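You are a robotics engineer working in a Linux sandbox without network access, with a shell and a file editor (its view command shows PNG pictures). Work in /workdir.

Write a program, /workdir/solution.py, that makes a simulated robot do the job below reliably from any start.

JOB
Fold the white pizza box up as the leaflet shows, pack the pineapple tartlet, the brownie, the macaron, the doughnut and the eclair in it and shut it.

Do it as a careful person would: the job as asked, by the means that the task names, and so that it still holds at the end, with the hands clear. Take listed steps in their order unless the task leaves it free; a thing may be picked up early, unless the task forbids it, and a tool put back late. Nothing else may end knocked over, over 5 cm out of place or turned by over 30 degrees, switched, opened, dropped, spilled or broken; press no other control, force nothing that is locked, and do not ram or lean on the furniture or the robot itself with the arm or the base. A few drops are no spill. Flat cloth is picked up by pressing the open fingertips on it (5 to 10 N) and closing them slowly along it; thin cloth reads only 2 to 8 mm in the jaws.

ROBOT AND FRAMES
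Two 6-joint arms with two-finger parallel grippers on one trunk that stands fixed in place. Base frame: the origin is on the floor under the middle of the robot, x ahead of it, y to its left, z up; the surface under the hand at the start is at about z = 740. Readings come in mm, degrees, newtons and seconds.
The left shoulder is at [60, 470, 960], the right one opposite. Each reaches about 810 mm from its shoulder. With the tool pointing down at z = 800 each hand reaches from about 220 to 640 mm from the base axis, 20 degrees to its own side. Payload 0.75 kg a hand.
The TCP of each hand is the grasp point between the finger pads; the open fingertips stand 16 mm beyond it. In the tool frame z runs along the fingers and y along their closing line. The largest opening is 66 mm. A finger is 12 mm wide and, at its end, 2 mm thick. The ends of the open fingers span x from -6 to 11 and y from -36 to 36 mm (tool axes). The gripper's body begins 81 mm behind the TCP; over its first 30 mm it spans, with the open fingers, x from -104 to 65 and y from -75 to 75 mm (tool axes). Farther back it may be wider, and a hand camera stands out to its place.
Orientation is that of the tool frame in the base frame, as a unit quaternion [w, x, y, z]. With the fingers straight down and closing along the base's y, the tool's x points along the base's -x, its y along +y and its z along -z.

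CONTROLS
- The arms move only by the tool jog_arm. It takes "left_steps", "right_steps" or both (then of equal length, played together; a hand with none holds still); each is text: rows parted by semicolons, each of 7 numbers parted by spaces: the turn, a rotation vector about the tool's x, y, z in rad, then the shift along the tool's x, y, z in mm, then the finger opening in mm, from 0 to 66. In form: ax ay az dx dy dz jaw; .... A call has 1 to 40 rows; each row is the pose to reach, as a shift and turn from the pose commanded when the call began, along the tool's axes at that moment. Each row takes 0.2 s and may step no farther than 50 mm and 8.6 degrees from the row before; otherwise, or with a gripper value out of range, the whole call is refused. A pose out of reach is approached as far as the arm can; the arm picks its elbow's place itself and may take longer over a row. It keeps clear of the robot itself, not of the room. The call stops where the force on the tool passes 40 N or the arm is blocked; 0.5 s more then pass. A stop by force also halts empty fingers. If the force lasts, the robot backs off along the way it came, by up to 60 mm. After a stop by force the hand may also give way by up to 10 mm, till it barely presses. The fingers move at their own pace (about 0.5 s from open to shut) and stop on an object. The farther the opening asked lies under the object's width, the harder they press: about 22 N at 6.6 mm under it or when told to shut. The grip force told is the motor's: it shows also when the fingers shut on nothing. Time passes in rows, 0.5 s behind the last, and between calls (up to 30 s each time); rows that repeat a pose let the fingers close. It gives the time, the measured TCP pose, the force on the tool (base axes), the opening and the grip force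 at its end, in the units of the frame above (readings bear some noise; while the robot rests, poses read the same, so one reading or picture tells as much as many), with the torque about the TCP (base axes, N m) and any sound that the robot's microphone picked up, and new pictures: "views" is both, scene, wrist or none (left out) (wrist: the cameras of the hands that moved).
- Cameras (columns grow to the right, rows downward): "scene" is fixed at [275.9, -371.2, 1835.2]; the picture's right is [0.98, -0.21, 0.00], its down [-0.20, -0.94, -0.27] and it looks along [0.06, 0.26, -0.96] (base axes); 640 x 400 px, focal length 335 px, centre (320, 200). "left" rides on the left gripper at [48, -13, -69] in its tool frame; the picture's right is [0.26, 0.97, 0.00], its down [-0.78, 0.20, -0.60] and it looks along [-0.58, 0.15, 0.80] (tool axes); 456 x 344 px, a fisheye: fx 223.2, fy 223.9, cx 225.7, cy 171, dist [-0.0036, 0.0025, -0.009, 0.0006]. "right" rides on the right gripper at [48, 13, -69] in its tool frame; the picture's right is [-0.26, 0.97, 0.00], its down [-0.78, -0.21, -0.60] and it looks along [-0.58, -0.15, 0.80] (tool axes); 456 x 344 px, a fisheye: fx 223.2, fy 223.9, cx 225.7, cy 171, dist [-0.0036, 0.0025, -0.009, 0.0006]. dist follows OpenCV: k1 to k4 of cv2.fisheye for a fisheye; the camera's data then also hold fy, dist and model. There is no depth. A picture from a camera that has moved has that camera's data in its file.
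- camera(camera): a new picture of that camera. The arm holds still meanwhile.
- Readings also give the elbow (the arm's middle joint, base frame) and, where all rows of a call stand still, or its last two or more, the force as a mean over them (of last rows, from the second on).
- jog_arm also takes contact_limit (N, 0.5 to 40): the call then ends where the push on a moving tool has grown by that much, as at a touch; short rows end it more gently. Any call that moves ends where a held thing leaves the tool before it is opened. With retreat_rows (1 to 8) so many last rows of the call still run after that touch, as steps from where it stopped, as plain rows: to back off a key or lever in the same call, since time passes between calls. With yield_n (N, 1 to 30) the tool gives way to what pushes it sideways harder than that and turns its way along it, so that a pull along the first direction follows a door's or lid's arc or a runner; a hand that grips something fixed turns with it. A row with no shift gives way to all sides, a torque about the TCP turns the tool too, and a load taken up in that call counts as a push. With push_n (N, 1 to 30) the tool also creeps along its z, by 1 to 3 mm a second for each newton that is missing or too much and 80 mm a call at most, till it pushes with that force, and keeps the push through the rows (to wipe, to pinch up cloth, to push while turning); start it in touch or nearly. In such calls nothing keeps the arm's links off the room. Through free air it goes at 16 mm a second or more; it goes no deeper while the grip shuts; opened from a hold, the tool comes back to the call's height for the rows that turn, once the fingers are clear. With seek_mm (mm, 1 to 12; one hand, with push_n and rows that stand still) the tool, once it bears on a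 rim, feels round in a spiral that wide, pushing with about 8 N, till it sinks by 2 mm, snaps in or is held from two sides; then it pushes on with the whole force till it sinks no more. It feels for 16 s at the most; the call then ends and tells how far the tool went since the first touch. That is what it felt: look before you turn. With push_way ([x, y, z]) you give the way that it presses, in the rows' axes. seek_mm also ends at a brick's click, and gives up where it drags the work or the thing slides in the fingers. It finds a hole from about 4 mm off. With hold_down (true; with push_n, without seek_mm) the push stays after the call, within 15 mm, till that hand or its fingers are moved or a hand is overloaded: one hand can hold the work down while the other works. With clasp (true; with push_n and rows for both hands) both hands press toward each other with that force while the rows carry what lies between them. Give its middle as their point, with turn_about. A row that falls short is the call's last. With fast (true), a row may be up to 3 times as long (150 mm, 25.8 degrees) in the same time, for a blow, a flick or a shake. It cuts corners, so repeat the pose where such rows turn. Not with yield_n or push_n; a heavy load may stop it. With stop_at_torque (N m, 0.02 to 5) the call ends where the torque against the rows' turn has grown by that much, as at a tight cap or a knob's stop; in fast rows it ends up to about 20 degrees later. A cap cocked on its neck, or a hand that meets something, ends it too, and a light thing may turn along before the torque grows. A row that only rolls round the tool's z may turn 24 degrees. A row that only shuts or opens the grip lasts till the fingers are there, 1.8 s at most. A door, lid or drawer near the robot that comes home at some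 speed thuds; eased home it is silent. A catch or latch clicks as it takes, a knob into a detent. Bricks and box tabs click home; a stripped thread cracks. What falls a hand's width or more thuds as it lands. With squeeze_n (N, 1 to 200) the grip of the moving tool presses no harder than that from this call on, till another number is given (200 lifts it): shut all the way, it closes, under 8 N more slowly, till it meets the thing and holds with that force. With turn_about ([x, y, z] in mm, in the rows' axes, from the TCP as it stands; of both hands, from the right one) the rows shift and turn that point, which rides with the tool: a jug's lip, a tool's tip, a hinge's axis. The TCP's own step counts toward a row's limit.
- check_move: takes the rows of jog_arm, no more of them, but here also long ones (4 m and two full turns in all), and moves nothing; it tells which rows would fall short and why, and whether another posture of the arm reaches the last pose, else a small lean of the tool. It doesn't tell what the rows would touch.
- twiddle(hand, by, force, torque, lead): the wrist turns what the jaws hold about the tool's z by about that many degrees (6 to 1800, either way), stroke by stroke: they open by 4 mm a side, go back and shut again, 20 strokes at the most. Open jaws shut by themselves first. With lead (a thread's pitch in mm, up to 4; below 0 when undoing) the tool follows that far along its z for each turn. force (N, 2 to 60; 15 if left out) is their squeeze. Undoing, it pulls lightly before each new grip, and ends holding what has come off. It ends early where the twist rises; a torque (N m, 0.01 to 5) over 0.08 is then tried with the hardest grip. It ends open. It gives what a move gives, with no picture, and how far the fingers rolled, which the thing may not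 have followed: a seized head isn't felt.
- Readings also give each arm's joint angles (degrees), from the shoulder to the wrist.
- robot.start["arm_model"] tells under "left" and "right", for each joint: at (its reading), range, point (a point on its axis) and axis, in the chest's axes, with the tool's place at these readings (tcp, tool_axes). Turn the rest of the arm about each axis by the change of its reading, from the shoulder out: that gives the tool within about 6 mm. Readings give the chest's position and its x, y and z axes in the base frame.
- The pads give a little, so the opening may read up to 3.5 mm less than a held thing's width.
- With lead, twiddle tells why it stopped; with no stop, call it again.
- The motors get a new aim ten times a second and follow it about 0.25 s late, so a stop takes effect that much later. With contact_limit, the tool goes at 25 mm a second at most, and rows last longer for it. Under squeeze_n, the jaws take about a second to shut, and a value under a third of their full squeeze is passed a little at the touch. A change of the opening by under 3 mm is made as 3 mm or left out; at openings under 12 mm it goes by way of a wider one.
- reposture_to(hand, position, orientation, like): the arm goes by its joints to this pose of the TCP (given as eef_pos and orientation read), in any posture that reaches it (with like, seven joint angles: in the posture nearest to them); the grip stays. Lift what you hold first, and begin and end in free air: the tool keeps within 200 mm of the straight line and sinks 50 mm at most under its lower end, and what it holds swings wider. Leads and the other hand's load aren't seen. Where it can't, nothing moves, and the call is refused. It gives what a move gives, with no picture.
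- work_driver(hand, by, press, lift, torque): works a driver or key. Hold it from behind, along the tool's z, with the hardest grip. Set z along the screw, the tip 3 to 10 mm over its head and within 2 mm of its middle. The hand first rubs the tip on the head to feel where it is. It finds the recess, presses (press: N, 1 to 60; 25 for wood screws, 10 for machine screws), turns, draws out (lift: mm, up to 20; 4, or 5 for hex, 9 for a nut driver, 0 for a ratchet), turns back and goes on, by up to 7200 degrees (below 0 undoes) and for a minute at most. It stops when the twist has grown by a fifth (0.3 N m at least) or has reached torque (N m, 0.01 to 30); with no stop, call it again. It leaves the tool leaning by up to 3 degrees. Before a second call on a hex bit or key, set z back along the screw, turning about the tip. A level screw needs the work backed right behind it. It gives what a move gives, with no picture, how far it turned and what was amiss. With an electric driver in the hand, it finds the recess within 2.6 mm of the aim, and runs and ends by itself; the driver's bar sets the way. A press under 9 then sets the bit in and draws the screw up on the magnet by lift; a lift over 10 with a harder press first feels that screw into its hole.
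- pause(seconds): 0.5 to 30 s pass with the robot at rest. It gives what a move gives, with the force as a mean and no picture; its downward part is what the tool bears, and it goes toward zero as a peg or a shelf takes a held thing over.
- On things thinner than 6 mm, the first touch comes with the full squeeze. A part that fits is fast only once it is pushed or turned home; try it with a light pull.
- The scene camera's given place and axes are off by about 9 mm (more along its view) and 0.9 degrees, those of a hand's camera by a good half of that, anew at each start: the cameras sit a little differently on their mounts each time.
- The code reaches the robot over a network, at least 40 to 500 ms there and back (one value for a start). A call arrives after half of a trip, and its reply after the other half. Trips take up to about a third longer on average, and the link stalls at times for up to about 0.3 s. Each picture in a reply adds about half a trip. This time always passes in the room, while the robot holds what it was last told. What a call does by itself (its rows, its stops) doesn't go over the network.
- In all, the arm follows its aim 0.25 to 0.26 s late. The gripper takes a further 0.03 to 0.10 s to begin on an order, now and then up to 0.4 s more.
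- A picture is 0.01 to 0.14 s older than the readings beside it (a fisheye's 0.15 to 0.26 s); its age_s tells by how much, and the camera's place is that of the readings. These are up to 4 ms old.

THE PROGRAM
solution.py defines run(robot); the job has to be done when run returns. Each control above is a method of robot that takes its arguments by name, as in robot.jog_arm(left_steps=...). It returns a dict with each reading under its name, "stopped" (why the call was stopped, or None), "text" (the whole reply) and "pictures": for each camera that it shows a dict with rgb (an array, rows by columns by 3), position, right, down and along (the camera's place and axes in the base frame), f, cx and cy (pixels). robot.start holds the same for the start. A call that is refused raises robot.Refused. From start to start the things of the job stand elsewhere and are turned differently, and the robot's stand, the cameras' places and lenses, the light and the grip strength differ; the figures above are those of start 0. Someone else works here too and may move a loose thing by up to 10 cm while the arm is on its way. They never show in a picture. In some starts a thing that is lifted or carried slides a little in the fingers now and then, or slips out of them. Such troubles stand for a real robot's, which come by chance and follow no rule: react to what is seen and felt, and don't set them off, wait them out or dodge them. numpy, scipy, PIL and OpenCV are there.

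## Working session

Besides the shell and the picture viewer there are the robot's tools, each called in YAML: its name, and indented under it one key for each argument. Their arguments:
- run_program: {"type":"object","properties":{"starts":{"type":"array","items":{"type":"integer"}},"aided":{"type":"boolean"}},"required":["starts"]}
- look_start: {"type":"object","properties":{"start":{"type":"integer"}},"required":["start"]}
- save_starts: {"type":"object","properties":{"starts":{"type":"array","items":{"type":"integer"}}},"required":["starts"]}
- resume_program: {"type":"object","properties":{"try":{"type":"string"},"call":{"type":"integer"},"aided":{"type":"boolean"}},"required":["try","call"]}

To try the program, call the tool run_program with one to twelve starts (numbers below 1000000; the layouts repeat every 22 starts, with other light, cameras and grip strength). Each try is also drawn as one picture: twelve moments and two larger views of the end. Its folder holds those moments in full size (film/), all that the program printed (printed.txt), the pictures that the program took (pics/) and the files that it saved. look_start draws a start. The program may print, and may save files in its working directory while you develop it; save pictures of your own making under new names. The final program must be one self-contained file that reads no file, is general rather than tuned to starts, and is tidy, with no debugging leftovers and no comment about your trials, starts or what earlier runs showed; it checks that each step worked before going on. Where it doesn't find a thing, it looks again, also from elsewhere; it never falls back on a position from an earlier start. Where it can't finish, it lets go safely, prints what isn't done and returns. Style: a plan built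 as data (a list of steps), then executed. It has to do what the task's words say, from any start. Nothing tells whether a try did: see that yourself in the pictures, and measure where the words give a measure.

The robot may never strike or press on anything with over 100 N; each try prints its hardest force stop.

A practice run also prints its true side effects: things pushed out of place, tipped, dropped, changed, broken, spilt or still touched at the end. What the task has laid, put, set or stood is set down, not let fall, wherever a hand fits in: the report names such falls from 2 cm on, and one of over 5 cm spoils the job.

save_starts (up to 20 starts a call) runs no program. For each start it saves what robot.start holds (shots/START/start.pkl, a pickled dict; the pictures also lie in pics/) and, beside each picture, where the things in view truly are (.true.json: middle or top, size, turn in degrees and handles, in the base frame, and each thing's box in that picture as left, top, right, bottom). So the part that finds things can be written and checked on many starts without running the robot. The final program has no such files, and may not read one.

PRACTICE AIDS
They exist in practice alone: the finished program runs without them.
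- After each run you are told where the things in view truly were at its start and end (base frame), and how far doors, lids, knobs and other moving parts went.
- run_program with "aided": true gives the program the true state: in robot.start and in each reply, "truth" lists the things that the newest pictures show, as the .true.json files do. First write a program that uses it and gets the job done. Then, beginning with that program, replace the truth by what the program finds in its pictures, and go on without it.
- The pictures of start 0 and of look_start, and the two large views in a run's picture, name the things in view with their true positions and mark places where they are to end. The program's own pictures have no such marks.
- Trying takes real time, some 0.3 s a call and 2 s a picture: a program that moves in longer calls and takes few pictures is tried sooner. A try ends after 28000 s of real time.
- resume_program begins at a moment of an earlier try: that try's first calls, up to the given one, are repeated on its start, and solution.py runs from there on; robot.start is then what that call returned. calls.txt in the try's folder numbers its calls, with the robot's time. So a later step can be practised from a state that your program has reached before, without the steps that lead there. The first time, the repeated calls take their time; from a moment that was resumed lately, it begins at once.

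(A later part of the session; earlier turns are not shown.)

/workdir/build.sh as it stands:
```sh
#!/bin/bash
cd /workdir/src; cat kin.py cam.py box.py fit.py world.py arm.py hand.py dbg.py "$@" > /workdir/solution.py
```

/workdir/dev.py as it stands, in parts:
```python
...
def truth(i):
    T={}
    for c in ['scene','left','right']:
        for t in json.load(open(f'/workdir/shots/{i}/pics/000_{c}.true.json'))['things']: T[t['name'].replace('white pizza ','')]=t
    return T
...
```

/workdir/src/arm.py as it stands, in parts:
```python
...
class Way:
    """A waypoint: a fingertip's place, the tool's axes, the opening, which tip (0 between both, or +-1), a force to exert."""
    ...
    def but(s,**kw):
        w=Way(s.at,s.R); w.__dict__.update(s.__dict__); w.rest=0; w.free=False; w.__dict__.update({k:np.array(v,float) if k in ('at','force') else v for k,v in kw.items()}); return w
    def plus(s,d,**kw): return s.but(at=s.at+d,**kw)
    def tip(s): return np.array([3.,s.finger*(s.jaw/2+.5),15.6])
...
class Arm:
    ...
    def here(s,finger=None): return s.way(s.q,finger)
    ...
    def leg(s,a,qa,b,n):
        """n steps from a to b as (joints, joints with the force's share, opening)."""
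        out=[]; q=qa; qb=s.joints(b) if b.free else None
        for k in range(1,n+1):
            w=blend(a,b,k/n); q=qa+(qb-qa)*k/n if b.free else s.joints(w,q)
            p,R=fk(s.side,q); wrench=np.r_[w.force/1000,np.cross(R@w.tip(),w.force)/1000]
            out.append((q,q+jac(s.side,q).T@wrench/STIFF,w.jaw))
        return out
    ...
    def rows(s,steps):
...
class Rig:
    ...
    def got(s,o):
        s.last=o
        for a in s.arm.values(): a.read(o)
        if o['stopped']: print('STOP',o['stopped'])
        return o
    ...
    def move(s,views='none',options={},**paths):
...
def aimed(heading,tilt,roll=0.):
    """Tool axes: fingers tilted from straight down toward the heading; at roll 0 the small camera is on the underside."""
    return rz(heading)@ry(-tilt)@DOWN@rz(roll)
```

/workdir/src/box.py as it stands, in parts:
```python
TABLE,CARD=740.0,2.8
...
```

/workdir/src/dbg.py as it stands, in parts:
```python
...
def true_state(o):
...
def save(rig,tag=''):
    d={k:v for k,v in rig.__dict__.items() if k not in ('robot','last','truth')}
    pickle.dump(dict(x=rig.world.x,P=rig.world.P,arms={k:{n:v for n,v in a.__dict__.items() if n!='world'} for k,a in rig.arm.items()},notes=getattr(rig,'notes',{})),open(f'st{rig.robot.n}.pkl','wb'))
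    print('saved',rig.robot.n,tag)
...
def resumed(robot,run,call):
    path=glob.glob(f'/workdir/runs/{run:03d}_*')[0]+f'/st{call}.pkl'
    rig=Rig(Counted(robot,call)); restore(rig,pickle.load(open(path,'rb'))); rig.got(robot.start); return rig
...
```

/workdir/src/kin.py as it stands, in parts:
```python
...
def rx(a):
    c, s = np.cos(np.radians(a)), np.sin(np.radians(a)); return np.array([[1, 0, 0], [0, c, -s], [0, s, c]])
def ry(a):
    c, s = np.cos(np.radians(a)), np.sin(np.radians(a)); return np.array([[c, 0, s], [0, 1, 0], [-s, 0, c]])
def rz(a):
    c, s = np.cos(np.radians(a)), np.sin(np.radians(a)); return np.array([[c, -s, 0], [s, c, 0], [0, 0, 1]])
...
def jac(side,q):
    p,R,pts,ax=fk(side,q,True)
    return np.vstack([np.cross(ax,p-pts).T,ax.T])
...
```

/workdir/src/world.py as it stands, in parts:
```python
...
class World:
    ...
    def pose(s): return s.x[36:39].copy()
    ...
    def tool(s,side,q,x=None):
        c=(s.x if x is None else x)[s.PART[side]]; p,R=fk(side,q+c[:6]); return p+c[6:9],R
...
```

resume_program:
  try: "017_start10"
  call: 18
  aided: true

```text
start 10: the program ran to its end; ended at 50 s after 9 calls; force stops 1, the hardest at 40 N; side effects: sweets box is still touched; sweets box right side is still touched; picture: runs/018_start10/film.png
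truly, at the start (base frame, mm): white pizza box middle [426.0, -47.0, 741.0], turned 176.0 degrees; pineapple tartlet middle [353.0, 271.0, 756.0], turned -76.0 degrees; white pizza box inside top [426.0, -49.0, 743.0], turned 176.0 degrees; brownie middle [329.0, 370.0, 755.0], turned -64.0 degrees; macaron middle [433.0, 284.0, 756.0], turned -76.0 degrees; doughnut middle [508.0, 310.0, 754.0], turned -76.0 degrees; eclair middle [449.0, 397.0, 755.0], turned -68.0 degrees; white pizza box right side middle [299.0, -37.0, 741.0], turned to 0.0 degrees (shut 90.0, open 0.0); white pizza box right front ear middle [310.0, 95.0, 741.0], turned to -0.0 degrees (shut 90.0, open 0.0); white pizza box front wall middle [436.0, 85.0, 741.0], turned to -0.0 degrees (shut 90.0, open 0.0); white pizza box wall top middle [439.0, 113.0, 741.0], turned to -0.0 degrees (shut 90.0, open 0.0); white pizza box right back ear middle [289.0, -169.0, 741.0], turned to 0.0 degrees (shut 90.0, open 0.0); white pizza box inner wall middle [441.0, 142.0, 741.0], turned to 0.0 degrees (shut 90.0, open 0.0); baking tray middle [417.0, 338.0, 746.0], turned -76.0 degrees; white pizza box back wall middle [416.0, -179.0, 741.0], turned to -0.0 degrees (shut 90.0, open 0.0); white pizza box left side middle [553.0, -57.0, 741.0], turned to 0.0 degrees (shut 90.0, open 0.0)
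truly, at the end (base frame, mm): white pizza box middle [473.0, -72.0, 742.0], turned 168.0 degrees; pineapple tartlet middle [353.0, 271.0, 756.0], turned -76.0 degrees; white pizza box inside top [473.0, -73.0, 743.0], turned 168.0 degrees; brownie middle [329.0, 370.0, 755.0], turned -64.0 degrees; macaron middle [433.0, 284.0, 756.0], turned -76.0 degrees; doughnut middle [508.0, 310.0, 754.0], turned -76.0 degrees; eclair middle [449.0, 397.0, 755.0], turned -68.0 degrees; white pizza box right side middle [348.0, -46.0, 744.0], turned to 5.7 degrees (shut 90.0, open 0.0); white pizza box right front ear middle [375.0, 84.0, 744.0], turned to 0.1 degrees (shut 90.0, open 0.0); white pizza box front wall middle [499.0, 58.0, 742.0], turned to 0.0 degrees (shut 90.0, open 0.0); white pizza box wall top middle [505.0, 86.0, 742.0], turned to -0.0 degrees (shut 90.0, open 0.0); white pizza box left side middle [598.0, -97.0, 742.0], turned to 0.4 degrees (shut 90.0, open 0.0); white pizza box inner wall middle [511.0, 114.0, 742.0], turned to -0.0 degrees (shut 90.0, open 0.0); white pizza box left front ear middle [624.0, 33.0, 742.0], turned to 0.6 degrees (shut 90.0, open 0.0); white pizza box back wall middle [446.0, -201.0, 742.0], turned to -0.0 degrees (shut 90.0, open 0.0); white pizza box right back ear middle [322.0, -175.0, 744.0], turned to 0.5 degrees (shut 90.0, open 0.0)
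truly, parts that move: white pizza box right side turns from 90 (shut) to 0 (open) degrees: 0 at the start, 0 to 17.1 on the way, 5.7 at the end; white pizza box right front ear turns from 90 (shut) to 0 (open) degrees: -0 at the start, -0 to 0.1 on the way, 0.1 at the end; white pizza box front wall turns from 90 (shut) to 0 (open) degrees: -0 at the start, -0 to 0.4 on the way, 0 at the end; white pizza box wall top turns from 90 (shut) to 0 (open) degrees: -0 at the start, -0 to -0 on the way, -0 at the end; white pizza box right back ear turns from 90 (shut) to 0 (open) degrees: 0 at the start, 0 to 0.5 on the way, 0.5 at the end; white pizza box inner wall turns from 90 (shut) to 0 (open) degrees: 0 at the start, 0 to 0 on the way, -0 at the end; white pizza box back wall turns from 90 (shut) to 0 (open) degrees: -0 at the start, -0 to -0 on the way, -0 at the end; white pizza box left side turns from 90 (shut) to 0 (open) degrees: 0 at the start, 0 to 0.4 on the way, 0.4 at the end
[('left', 37, 'finger+'), (20, 'rail', 'rail')]
over [-159.    55.2   12.9] off [-0.3  0.9  2.9] F [ 0.8 -1.   3.7] 1.9 corner 1.7 [435.0, -46.0, 741.0, -16.0, 0]
down [-160.5   56.3   -0.8] off [-2.5  1.3 -0.8] F [-1.8  1.   8.8] 1.9 corner 1.7 [435.0, -46.0, 741.0, -16.0, 0]
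saved 20 
push -150 [-156.6   55.6   -0.4] off [-6.6  0.6 -0.4] F [-14.   10.6   9. ] 1.9 corner 1.7 [435.0, -46.0, 741.0, -16.0, 0]
push -145 [-153.3   54.7   -0.6] off [-8.3 -0.3 -0.6] F [-13.1   7.8   9.8] 1.9 corner 1.7 [435.0, -46.0, 741.0, -16.0, 0]
push -140 [-153.3   54.    -0.4] off [-11.1  -1.4  -0.4] F [-22.3  14.   12.9] 1.9 corner 1.7 [437.0, -47.0, 741.0, -16.0, 0]
push -135 [-153.    55.5   -0.4] off [-14.3  -3.6  -0.4] F [-23.5  12.8  13.3] 2.0 corner 1.8 [441.0, -50.0, 741.0, -15.0, 0]
push -130 [-153.7   53.8   -0.4] off [-15.6  -4.1  -0.4] F [-25.8  15.   17.2] 2.5 corner 2.2 [448.0, -55.0, 741.0, -15.0, 0]
STOP stopped in row 5 (left hand): the force on the tool passed its limit at 40 N (the readings are from after the stop); the commanded pose is now the measured one
push -120 [-153.9   55.3   -0.6] off [-22.5  -7.8  -0.6] F [ 7.7 -8.   2.8] 3.4 corner 3.0 [460.0, -62.0, 741.0, -13.0, 0]
push -110 [-154.9   53.6    1.4] off [-31.  -10.2   1.4] F [-19.1  13.8   4.3] 5.7 corner 5.1 [473.0, -72.0, 742.0, -12.0, 0]
saved 27
```

```bash
cd /workdir && python - <<'EOF'
from dev import *
D=np.loadtxt('runs/018_start10/log.txt')
for r in D:
    if r[1]==1:
        q,c,F,M=r[2:8],r[8:14],r[14:17],r[17:20]
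        tau=-jac('left',q).T@np.r_[F/1000,M]
        print(r[0],'d',c-q,'tau',tau)
EOF
```

```text
37.5 d [ 0.05 -2.68 -0.6  -0.44 -0.13  0.1 ] tau [-0.13 -3.25 -1.87 -0.27 -0.25 -0.06]
39.5 d [ 0.2   0.07  0.01 -0.38 -0.57  0.34] tau [-0.08  1.95  1.37  0.17  0.22  0.  ]
41.3 d [-0.14  0.12  0.1   0.28  0.1   0.16] tau [-0.33  4.04  1.6   0.05  0.08  0.05]
42.5 d [-0.6   0.19 -0.91  0.07 -0.38  0.13] tau [-0.72  1.12 -4.39 -0.59 -2.73  0.19]
43.5 d [-0.71  0.21 -0.98 -0.24 -0.37  0.16] tau [-1.27  1.51 -3.65 -0.73 -2.73  0.1 ]
44.5 d [-0.96  0.37 -1.22 -0.53 -0.4   0.51] tau [-2.21  1.33 -6.65 -1.17 -4.11  0.3 ]
45.7 d [-1.33  0.39 -1.26 -0.77 -0.53  0.5 ] tau [-3.01  1.52 -6.51 -1.39 -4.13  0.25]
46.9 d [-1.47  0.43 -1.35 -0.67 -0.64  0.38] tau [-3.01  2.94 -6.56 -1.42 -4.7   0.33]
48.4 d [-2.19  0.66 -1.87 -0.84 -0.56  0.06] tau [-0.57  3.28  4.52  0.18  1.88 -0.02]
50.0 d [-2.89  1.63 -3.39 -0.66 -0.22 -0.9 ] tau [-1.01 -1.39 -6.3  -0.68 -3.47  0.  ]
```

```bash
cd /workdir && cat > src/e8.py <<'EOF'
def run(robot):
    rig=resumed(robot,6,5); robot=rig.robot; W=rig.world; L,R=rig.arm['left'],rig.arm['right']
    h=-75.; at=np.array([240,20,TABLE+1]); at=np.array([420,-300,TABLE+3]); h=25.
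    w=Way([300,-540,TABLE],aimed(-15,0,0),0); at=w.at; Rh=rz(-15)
    rig.move(right=[Way([300,-450,860],aimed(0,0,0),0,free=True),w.plus([0,0,40],free=True),w.but(speed=30),w.but(force=(0,0,-15),rest=2)])
    def tell(tag): print(tag,Rh.T@(R.here().at-at),'F',Rh.T@R.felt,Rh.T@rig.last['right_torque'])
    tell('down')
    for ax in (1,0):
        for d in (3,6,10,15,25,40,0,-10,-25,0):
            if ax==0: d*=.5
            rig.move(right=w.plus(Rh[:,ax]*d,force=(0,0,-15),rest=1)); tell((ax,d))
            if d==10: rig.got(robot.pause(seconds=3)); tell('wait')
    rig.move(right=w.plus([0,0,40]))
EOF
./build.sh e8.py
```

```text
(no output)
```

resume_program:
  try: "006_start10"
  call: 5

```text
start 10: the program ran to its end; ended at 49 s after 23 calls; force stops 1, the hardest at 40 N; side effects: none; picture: runs/019_start10/film.png
truly, at the start (base frame, mm): white pizza box middle [426.0, -47.0, 741.0], turned 176.0 degrees; pineapple tartlet middle [353.0, 271.0, 756.0], turned -76.0 degrees; white pizza box inside top [426.0, -49.0, 743.0], turned 176.0 degrees; brownie middle [329.0, 370.0, 755.0], turned -64.0 degrees; macaron middle [433.0, 284.0, 756.0], turned -76.0 degrees; doughnut middle [508.0, 310.0, 754.0], turned -76.0 degrees; eclair middle [449.0, 397.0, 755.0], turned -68.0 degrees; white pizza box right side middle [299.0, -37.0, 741.0], turned to 0.0 degrees (shut 90.0, open 0.0); white pizza box right front ear middle [310.0, 95.0, 741.0], turned to -0.0 degrees (shut 90.0, open 0.0); white pizza box front wall middle [436.0, 85.0, 741.0], turned to -0.0 degrees (shut 90.0, open 0.0); white pizza box wall top middle [439.0, 113.0, 741.0], turned to -0.0 degrees (shut 90.0, open 0.0); white pizza box right back ear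 middle [289.0, -169.0, 741.0], turned to 0.0 degrees (shut 90.0, open 0.0); white pizza box inner wall middle [441.0, 142.0, 741.0], turned to 0.0 degrees (shut 90.0, open 0.0); baking tray middle [417.0, 338.0, 746.0], turned -76.0 degrees; white pizza box back wall middle [416.0, -179.0, 741.0], turned to -0.0 degrees (shut 90.0, open 0.0); white pizza box left side middle [553.0, -57.0, 741.0], turned to 0.0 degrees (shut 90.0, open 0.0)
truly, at the end (base frame, mm): white pizza box middle [426.0, -47.0, 741.0], turned 176.0 degrees; pineapple tartlet middle [353.0, 271.0, 756.0], turned -76.0 degrees; white pizza box inside top [426.0, -49.0, 743.0], turned 176.0 degrees; brownie middle [329.0, 370.0, 755.0], turned -64.0 degrees; macaron middle [433.0, 284.0, 756.0], turned -76.0 degrees; doughnut middle [508.0, 310.0, 754.0], turned -76.0 degrees; eclair middle [449.0, 397.0, 755.0], turned -68.0 degrees; white pizza box right front ear middle [310.0, 95.0, 741.0], turned to -0.0 degrees (shut 90.0, open 0.0); white pizza box front wall middle [436.0, 85.0, 741.0], turned to -0.0 degrees (shut 90.0, open 0.0); white pizza box wall top middle [439.0, 113.0, 741.0], turned to -0.0 degrees (shut 90.0, open 0.0); white pizza box inner wall middle [441.0, 142.0, 741.0], turned to 0.0 degrees (shut 90.0, open 0.0); white pizza box right side middle [299.0, -37.0, 741.0], turned to 0.0 degrees (shut 90.0, open 0.0); white pizza box lid flap middle [397.0, -428.0, 741.0], turned to 0.0 degrees (shut 90.0, open 0.0); white pizza box left front ear middle [563.0, 75.0, 741.0], turned to -0.0 degrees (shut 90.0, open 0.0); white pizza box left side middle [553.0, -57.0, 741.0], turned to 0.0 degrees (shut 90.0, open 0.0); white pizza box right lid wing middle [289.0, -300.0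, 741.0], turned to 0.0 degrees (shut 90.0, open 0.0)
truly, parts that move: white pizza box right side turns from 90 (shut) to 0 (open) degrees: 0 at the start, 0 to 0 on the way, 0 at the end; white pizza box right front ear turns from 90 (shut) to 0 (open) degrees: -0 at the start, -0 to -0 on the way, -0 at the end; white pizza box front wall turns from 90 (shut) to 0 (open) degrees: -0 at the start, -0 to -0 on the way, -0 at the end; white pizza box wall top turns from 90 (shut) to 0 (open) degrees: -0 at the start, -0 to -0 on the way, -0 at the end; white pizza box right back ear turns from 90 (shut) to 0 (open) degrees: 0 at the start, 0 to 0 on the way, 0 at the end; white pizza box inner wall turns from 90 (shut) to 0 (open) degrees: 0 at the start, 0 to 0 on the way, 0 at the end; white pizza box back wall turns from 90 (shut) to 0 (open) degrees: -0 at the start, -0 to -0 on the way, -0 at the end; white pizza box left side turns from 90 (shut) to 0 (open) degrees: 0 at the start, 0 to 0 on the way, 0 at the end
down [ 1.  -0.8 -0.3] F [ 7.3  0.4 20.8] [-0.   0.4  0.1]
(1, 3) [ 0.9 -0.7 -0.2] F [ 3.  -7.3 20.5] [-0.1  0.1  0. ]
(1, 6) [ 1.  -0.7 -0.2] F [  6.1 -15.4  20.7] [-0.2  0.4  0. ]
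(1, 10) [ 1.  -0.6 -0.1] F [  4.5 -23.5  19.7] [-0.2  0.3  0.1]
wait [ 0.8 -0.3 -0.2] F [  4.5 -20.9  20.4] [-0.3  0.3  0.2]
(1, 15) [-0.   6.2 -0.2] F [ -5.8 -18.9  13.6] [-0.3  0.   0.1]
STOP stopped in row 2 (right hand): the force on the tool passed its limit at 40 N (the readings are from after the stop); the commanded pose is now the measured one
(1, 25) [-0.3  9.4 -0.3] F [ 0.8  0.9 -1.6] [-0.   0.1  0. ]
(1, 40) [-1.1 21.8  0. ] F [-3.4 -1.7  0.5] [-0.1 -0.1  0.1]
(1, 0) [  1.4 -16.2   3.3] F [ 9.6 -0.1 -7.2] [ 0.1  0.3 -0.1]
(1, -10) [ -0.5 -27.3   3.2] F [-7.7  1.3  4.3] [ 0.  -0.1 -0. ]
(1, -25) [ -1.7 -41.    3.4] F [-7.5  2.4  2.4] [-0.1 -0.3 -0.1]
(1, 0) [  1.1 -17.9   4.9] F [ 7.2 -1.6 -7.3] [0.  0.1 0. ]
(0, 1.5) [  0.2 -17.5   3.8] F [-8.6  0.2  4.6] [-0.  -0.3  0. ]
(0, 3.0) [  2.3 -16.9   2.8] F [-8.5  0.2  3.9] [-0.  -0.2  0. ]
(0, 5.0) [  3.9 -17.    2.9] F [-8.9 -0.3  4.2] [-0.  -0.3  0. ]
(0, 7.5) [  7.  -16.9   2.5] F [-9.2 -1.6  3.3] [-0.  -0.3  0. ]
(0, 12.5) [ 11.  -16.8   3.4] F [-8.5 -0.2  3. ] [-0.  -0.3  0. ]
(0, 20.0) [ 17.9 -16.8   3. ] F [-9.3 -0.1  4.1] [-0.  -0.3 -0.1]
(0, 0.0) [ -0.2 -16.4   5.4] F [ 9.3 -0.4 -7.1] [ 0.1  0.3 -0. ]
(0, -5.0) [ -3.6 -16.4   4.5] F [ 9.6  0.2 -7.7] [0.1 0.3 0. ]
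(0, -12.5) [-11.3 -16.    4.2] F [ 8.8  0.4 -7. ] [ 0.   0.4 -0. ]
(0, 0.0) [ -1.4 -15.6   3.1] F [-8.3 -0.4  3.7] [-0.  -0.3  0. ]
```

```bash
cd /workdir && python - <<'EOF'
from dev import *
D=np.loadtxt('runs/019_start10/log.txt')
for r in D[D[:,1]==0][1:7]:
        q,c,F,M=r[2:8],r[8:14],r[14:17],r[17:20]
        tau=-jac('right',q).T@np.r_[F/1000,M]
        print(r[0],'d',c-q,'tau',tau)
EOF
grep -n "STIFF\|kp" src/arm0.py src/e1.py src/e2.py | head; ls runs/005*/ | head -20
```

```text
22.9 d [ 0.    0.77  0.57 -0.15 -0.06  0.13] tau [-0.23  6.32  5.43 -0.02  1.01  0.08]
23.9 d [ 0.86  0.8   0.57  0.02 -0.08  0.95] tau [1.8  5.68 3.72 0.57 0.54 0.01]
24.9 d [ 1.45  0.79  0.57  0.32 -0.08  1.23] tau [3.8  6.19 5.13 1.25 1.04 0.03]
25.8 d [ 2.14  0.84  0.52  0.92 -0.02  1.43] tau [5.82 5.68 4.39 1.94 0.8  0.04]
29.4 d [2.06 0.84 0.48 0.92 0.04 1.43] tau [5.04 5.8  4.35 1.85 0.73 0.15]
30.4 d [ 1.76  0.81 -0.2   0.81 -0.37  1.26] tau [ 4.65  2.2  -1.25  1.7  -1.1   0.06]
calls.txt
film
film.png
log.pkl
log2.pkl
pics
printed.txt
solution.py
```

```bash
cd /workdir && sed -i 's/^STIFF=.*/STIFF=np.array([2.7,4.6,4.6,1.8,6.,1.])/' src/arm.py
cat > src/e6.py <<'EOF'
def run(robot):
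    rig=resumed(robot,6,5); robot=rig.robot; W=rig.world; L,R=rig.arm['left'],rig.arm['right']
    B=lambda u,v,z:np.r_[W.pose[:2],TABLE]+rz(W.pose[2])@[u,v,z]
    inv=lambda p:rz(-W.pose[2])@(p-np.r_[W.pose[:2],TABLE])
    f=np.sign(aimed(0,10,-90)[2,1]); off=W.pose-[426,-47,-4]
    def follow(): T=true_state(rig.last)['pose']; W.x[36:39]=off+[T[0],T[1],T[3]]
    def shut(ways,n=2,jaw=0.,**kw):
        steps=[]; a,q=L.way(),L.goal
        for way in ways: steps+=L.leg(a,q,way,n); a,q=way,steps[-1][0]
        rig.got(robot.jog_arm(left_steps=L.rows([(a,b,jaw) for a,b,c in steps]),**kw)); L.jaw=way.jaw; L.finger=way.finger; L.force=way.force
    def tell(tag):
        o=rig.last; follow(); p,Rt=W.tool('left',L.q); tip=lambda s:inv(p+Rt@[3,s*f*(L.width/2+.2),15.6]); T=true_state(o); a=T.get('sideN',0)
        print(tag,'in',tip(1),'out',tip(-1),'w',L.width,'g',L.grip,'F',L.felt,'tq',np.round(o['left_torque'][1]*100),a,'corner %.1f'%(51.2*np.sin(np.radians(a))),T['pose'][:2])
    rig.move(right=Way([330,-330,880],aimed(30,20,0),66,free=True),left=Way(B(-122,70,60),aimed(-4,0,-90),66,free=True))
    for k,(N,side,lean) in enumerate(((6,0,3),(6,-15,3),(10,-15,3))):
        rig.move(left=[L.way().but(force=(0,0,0)),L.way().plus([0,0,20],force=(0,0,0)),L.way().plus([0,0,20],force=(0,0,0),jaw=66)]); follow()
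        Rb=rz(W.pose[2]); Rw=lambda a:Rb@ry(a)@rx(side)@aimed(0,lean,-90)
        z=abs(np.sin(np.radians(side)))*4.8
        w=Way(B(-122,70,1.4+z),Rw(0),66,0)
        rig.move(left=[w.plus([0,0,15]),w.but(speed=30),w.but(force=(0,0,-14),rest=2)])
        tell(f'N{N} side{side} lean {lean}')
        shut([L.way()],7,squeeze_n=N); tell('shut')
        L.jaw=L.width; w=L.way(finger=f).but(force=(0,0,-14))
        for a in (3,7,12,18,24,32,40)[:5 if side==0 else 9]:
            shut([w.but(R=Rw(a))],3); tell(a)
            if true_state(rig.last)['sideN']<a/2-1: break
        else:
            shut([w.but(R=Rw(a))],3,66.); tell('open')
            rig.move(left=w.plus([20,0,50],force=(0,0,0),jaw=66)); tell('away'); save(rig); return
EOF
./build.sh e6.py
```

```text
(no output)
```

resume_program:
  try: "006_start10"
  call: 5
  aided: true

```text
start 10: the program ran to its end; ended at 83 s after 27 calls; force stops 0; side effects: none; picture: runs/020_start10/film.png
truly, at the start (base frame, mm): white pizza box middle [426.0, -47.0, 741.0], turned 176.0 degrees; pineapple tartlet middle [353.0, 271.0, 756.0], turned -76.0 degrees; white pizza box inside top [426.0, -49.0, 743.0], turned 176.0 degrees; brownie middle [329.0, 370.0, 755.0], turned -64.0 degrees; macaron middle [433.0, 284.0, 756.0], turned -76.0 degrees; doughnut middle [508.0, 310.0, 754.0], turned -76.0 degrees; eclair middle [449.0, 397.0, 755.0], turned -68.0 degrees; white pizza box right side middle [299.0, -37.0, 741.0], turned to 0.0 degrees (shut 90.0, open 0.0); white pizza box right front ear middle [310.0, 95.0, 741.0], turned to -0.0 degrees (shut 90.0, open 0.0); white pizza box front wall middle [436.0, 85.0, 741.0], turned to -0.0 degrees (shut 90.0, open 0.0); white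 pizza box wall top middle [439.0, 113.0, 741.0], turned to -0.0 degrees (shut 90.0, open 0.0); white pizza box right back ear middle [289.0, -169.0, 741.0], turned to 0.0 degrees (shut 90.0, open 0.0); white pizza box inner wall middle [441.0, 142.0, 741.0], turned to 0.0 degrees (shut 90.0, open 0.0); baking tray middle [417.0, 338.0, 746.0], turned -76.0 degrees; white pizza box back wall middle [416.0, -179.0, 741.0], turned to -0.0 degrees (shut 90.0, open 0.0); white pizza box left side middle [553.0, -57.0, 741.0], turned to 0.0 degrees (shut 90.0, open 0.0)
truly, at the end (base frame, mm): white pizza box middle [437.0, -49.0, 742.0], turned 175.0 degrees; pineapple tartlet middle [353.0, 271.0, 756.0], turned -76.0 degrees; brownie middle [329.0, 370.0, 755.0], turned -64.0 degrees; macaron middle [433.0, 284.0, 756.0], turned -76.0 degrees; doughnut middle [508.0, 310.0, 754.0], turned -76.0 degrees; eclair middle [449.0, 397.0, 755.0], turned -68.0 degrees; white pizza box right front ear middle [323.0, 94.0, 748.0], turned to 0.1 degrees (shut 90.0, open 0.0); white pizza box right side middle [311.0, -38.0, 748.0], turned to 15.3 degrees (shut 90.0, open 0.0); white pizza box front wall middle [449.0, 82.0, 742.0], turned to 0.2 degrees (shut 90.0, open 0.0); white pizza box wall top middle [451.0, 111.0, 742.0], turned to -0.0 degrees (shut 90.0, open 0.0); white pizza box right lid wing middle [297.0, -301.0, 742.0], turned to 0.0 degrees (shut 90.0, open 0.0); white pizza box inner wall middle [454.0, 139.0, 742.0], turned to -0.0 degrees (shut 90.0, open 0.0); white pizza box lid middle [414.0, -308.0, 741.0], turned to 0.0 degrees (shut 90.0, open 0.0); white pizza box lid flap middle [404.0, -430.0, 742.0], turned to 0.0 degrees (shut 90.0, open 0.0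); white pizza box right back ear middle [300.0, -170.0, 748.0], turned to 0.1 degrees (shut 90.0, open 0.0); white pizza box back wall middle [425.0, -181.0, 742.0], turned to -0.0 degrees (shut 90.0, open 0.0)
truly, parts that move: white pizza box right side turns from 90 (shut) to 0 (open) degrees: 0 at the start, -0.1 to 39.5 on the way, 15.3 at the end; white pizza box right front ear turns from 90 (shut) to 0 (open) degrees: -0 at the start, -0 to 0.2 on the way, 0.1 at the end; white pizza box front wall turns from 90 (shut) to 0 (open) degrees: -0 at the start, -0 to 0.3 on the way, 0.2 at the end; white pizza box wall top turns from 90 (shut) to 0 (open) degrees: -0 at the start, -0 to -0 on the way, -0 at the end; white pizza box right back ear turns from 90 (shut) to 0 (open) degrees: 0 at the start, 0 to 0.1 on the way, 0.1 at the end; white pizza box inner wall turns from 90 (shut) to 0 (open) degrees: 0 at the start, 0 to 0 on the way, -0 at the end; white pizza box back wall turns from 90 (shut) to 0 (open) degrees: -0 at the start, -0 to -0 on the way, -0 at the end; white pizza box left side turns from 90 (shut) to 0 (open) degrees: 0 at the start, 0 to 0 on the way, 0 at the end
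.0 g 7.0 F [-6.2  6.7 15. ] tq -78.0 8.5 corner 7.6 [426.0, -48.0]
12 in [-95.5  72.6   2.1] out [-152.2   72.8   11.1] w 57.0 g 5.9 F [-8.4 10.7 14.8] tq -88.0 13.4 corner 11.9 [426.0, -48.0]
18 in [-96.2  71.2   2.4] out [-134.    71.4   12.7] w 38.8 g 0.1 F [ 2.1  0.2 12.1] tq -13.0 0.1 corner 0.1 [421.0, -45.0]
N6 side-15 lean 3 in [-89.9  71.3   4. ] out [-156.    70.2    0.7] w 65.8 g 0.0 F [ 4.8 -5.7 20.9] tq 83.0 0.1 corner 0.1 [427.0, -47.0]
shut in [-93.7  71.2   3.3] out [-153.8   70.4    0.5] w 59.8 g 4.3 F [-0.9 -0.6 21. ] tq 50.0 0.1 corner 0.1 [425.0, -47.0]
3 in [-94.   71.2   3.1] out [-153.9   70.6    3.5] w 59.5 g 4.1 F [-6.9  7.7 16.1] tq -78.0 3.6 corner 3.2 [425.0, -47.0]
7 in [-94.   71.2   3.1] out [-153.4   70.7    7.5] w 59.1 g 6.4 F [-8.   8.9 16.6] tq -83.0 8.1 corner 7.2 [425.0, -47.0]
12 in [-93.9  71.2   3.3] out [-152.3   70.7   12.7] w 58.8 g 5.6 F [-9.6  9.2 15.9] tq -92.0 13.8 corner 12.2 [425.0, -47.0]
18 in [-94.3  72.1   3.4] out [-128.    72.3   12.7] w 34.6 g 0.1 F [ 0.   2.1 11.3] tq 3.0 0.0 corner 0.0 [420.0, -44.0]
N10 side-15 lean 3 in [-88.8  72.3   3.5] out [-154.9   71.2    0.3] w 65.8 g 0.2 F [ 5.2 -6.2 18.9] tq 77.0 0.1 corner 0.1 [427.0, -48.0]
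shut in [-97.5  71.3   3.2] out [-153.9   71.3    0.5] w 56.0 g 7.7 F [-1.1  0.1 20.9] tq 14.0 0.1 corner 0.1 [426.0, -48.0]
3 in [-97.5  71.    3. ] out [-153.5   71.     3.2] w 55.6 g 8.9 F [-10.3   9.8  16.4] tq -69.0 3.3 corner 2.9 [426.0, -48.0]
7 in [-97.3  71.    3. ] out [-153.1   71.     7.1] w 55.6 g 9.0 F [-9.6 10.3 16.8] tq -79.0 7.7 corner 6.9 [426.0, -48.0]
12 in [-97.   71.3   3.3] out [-152.    71.2   12.3] w 55.3 g 7.3 F [-8.6  9.  16.6] tq -85.0 13.5 corner 12.0 [426.0, -48.0]
18 in [-96.9  71.2   3.5] out [-150.2   71.3   18. ] w 54.9 g 9.2 F [-9.3  9.4 16.2] tq -89.0 20.1 corner 17.6 [426.0, -48.0]
24 in [-97.4  71.2   3.5] out [-147.9   71.4   23.4] w 53.9 g 8.0 F [-10.1   9.6  16. ] tq -64.0 26.8 corner 23.1 [426.0, -48.0]
32 in [-99.7  72.8   3.6] out [-143.4   73.6   28.7] w 50.0 g 6.6 F [-12.8  12.5  15.8] tq -51.0 33.7 corner 28.4 [426.0, -48.0]
40 in [-102.5   72.8    3.9] out [-140.5   73.5   33.2] w 47.6 g 9.4 F [-13.8  11.   15.2] tq -58.0 39.5 corner 32.6 [428.0, -48.0]
open in [-103.    72.1    3.6] out [-154.5   72.6   43.6] w 64.8 g 0.1 F [-1.9  1.2  5.3] tq -11.0 15.3 corner 13.5 [433.0, -52.0]
away in [-84.7  71.   58.3] out [-150.8   69.    54.7] w 65.8 g 0.0 F [  9.  -11.4  -4.4] tq 20.0 15.3 corner 13.5 [437.0, -49.0]
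saved 32
```

```bash
cd /workdir
python - <<'EOF'
from dev import *
for i in range(22):
    T=truth(i); b=T.get('box'); t=T.get('baking tray')
    if i==0: print(T.keys(), t)
    c=np.array(t['centre'][:2]); R=rz(t['yaw'])[:2,:2]; s=np.array(t['size'][:2])/2
    C=np.array([c+R@(s*[a,b_]) for a in (-1,1) for b_ in (-1,1)]); k=C[:,1].argmin()
    l=[v for k_,v in T.items() if 'leaflet' in k_]
    print(i,b['centre'][:2] if b else None,round(b['yaw']%360-180) if b else None,'tray',c,t['yaw'],'low corner',C[k].round(),'minx',C[:,0].min().round(),[(v['centre'][:2],v['yaw']) for v in l])
EOF
```

```text
dict_keys(['box', 'pineapple tartlet', 'box inside', 'brownie', 'macaron', 'doughnut', 'eclair', 'box right front ear', 'baking tray', 'box right side', 'box front wall', 'box wall top', 'box inner wall', 'box right back ear', 'box left front ear', 'box back wall']) {'name': 'baking tray', 'centre': [406.0, 286.0, 746.0], 'size': [200.0, 250.0, 12.0], 'yaw': 167.0, 'tilt': 0, 'foot_top_z': [740.0, 752.0], 'box': [334, 19, 453, 124]}
0 [472.0, -190.0] -1 tray [406. 286.] 167.0 low corner [475. 142.] minx 280.0 []
1 [431.0, -83.0] -17 tray [432. 352.] 58.0 low corner [485. 201.] minx 273.0 []
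2 [441.0, -81.0] -6 tray [448. 323.] 68.0 low corner [526. 183.] minx 295.0 []Traceback (most recent call last):
  File "<stdin>", line 5, in <module>
TypeError: 'NoneType' object is not subscriptable
```

```bash
cd /workdir && ls && cat build.sh && wc -l src/*.py dev.py
```

```text
build.sh
dev.py
pics
runs
shots
solution.py
src
start0
v
#!/bin/bash
cd /workdir/src; cat kin.py cam.py box.py fit.py world.py arm.py hand.py dbg.py "$@" > /workdir/solution.py
   93 src/arm.py
   41 src/arm0.py
   29 src/box.py
   25 src/cam.py
   50 src/dbg.py
   42 src/e1.py
   31 src/e2.py
   17 src/e3.py
   21 src/e4.py
   17 src/e5.py
   29 src/e6.py
    8 src/e7.py
   13 src/e8.py
  119 src/fit.py
   34 src/hand.py
   53 src/kin.py
   68 src/world.py
   63 dev.py
  753 total
```

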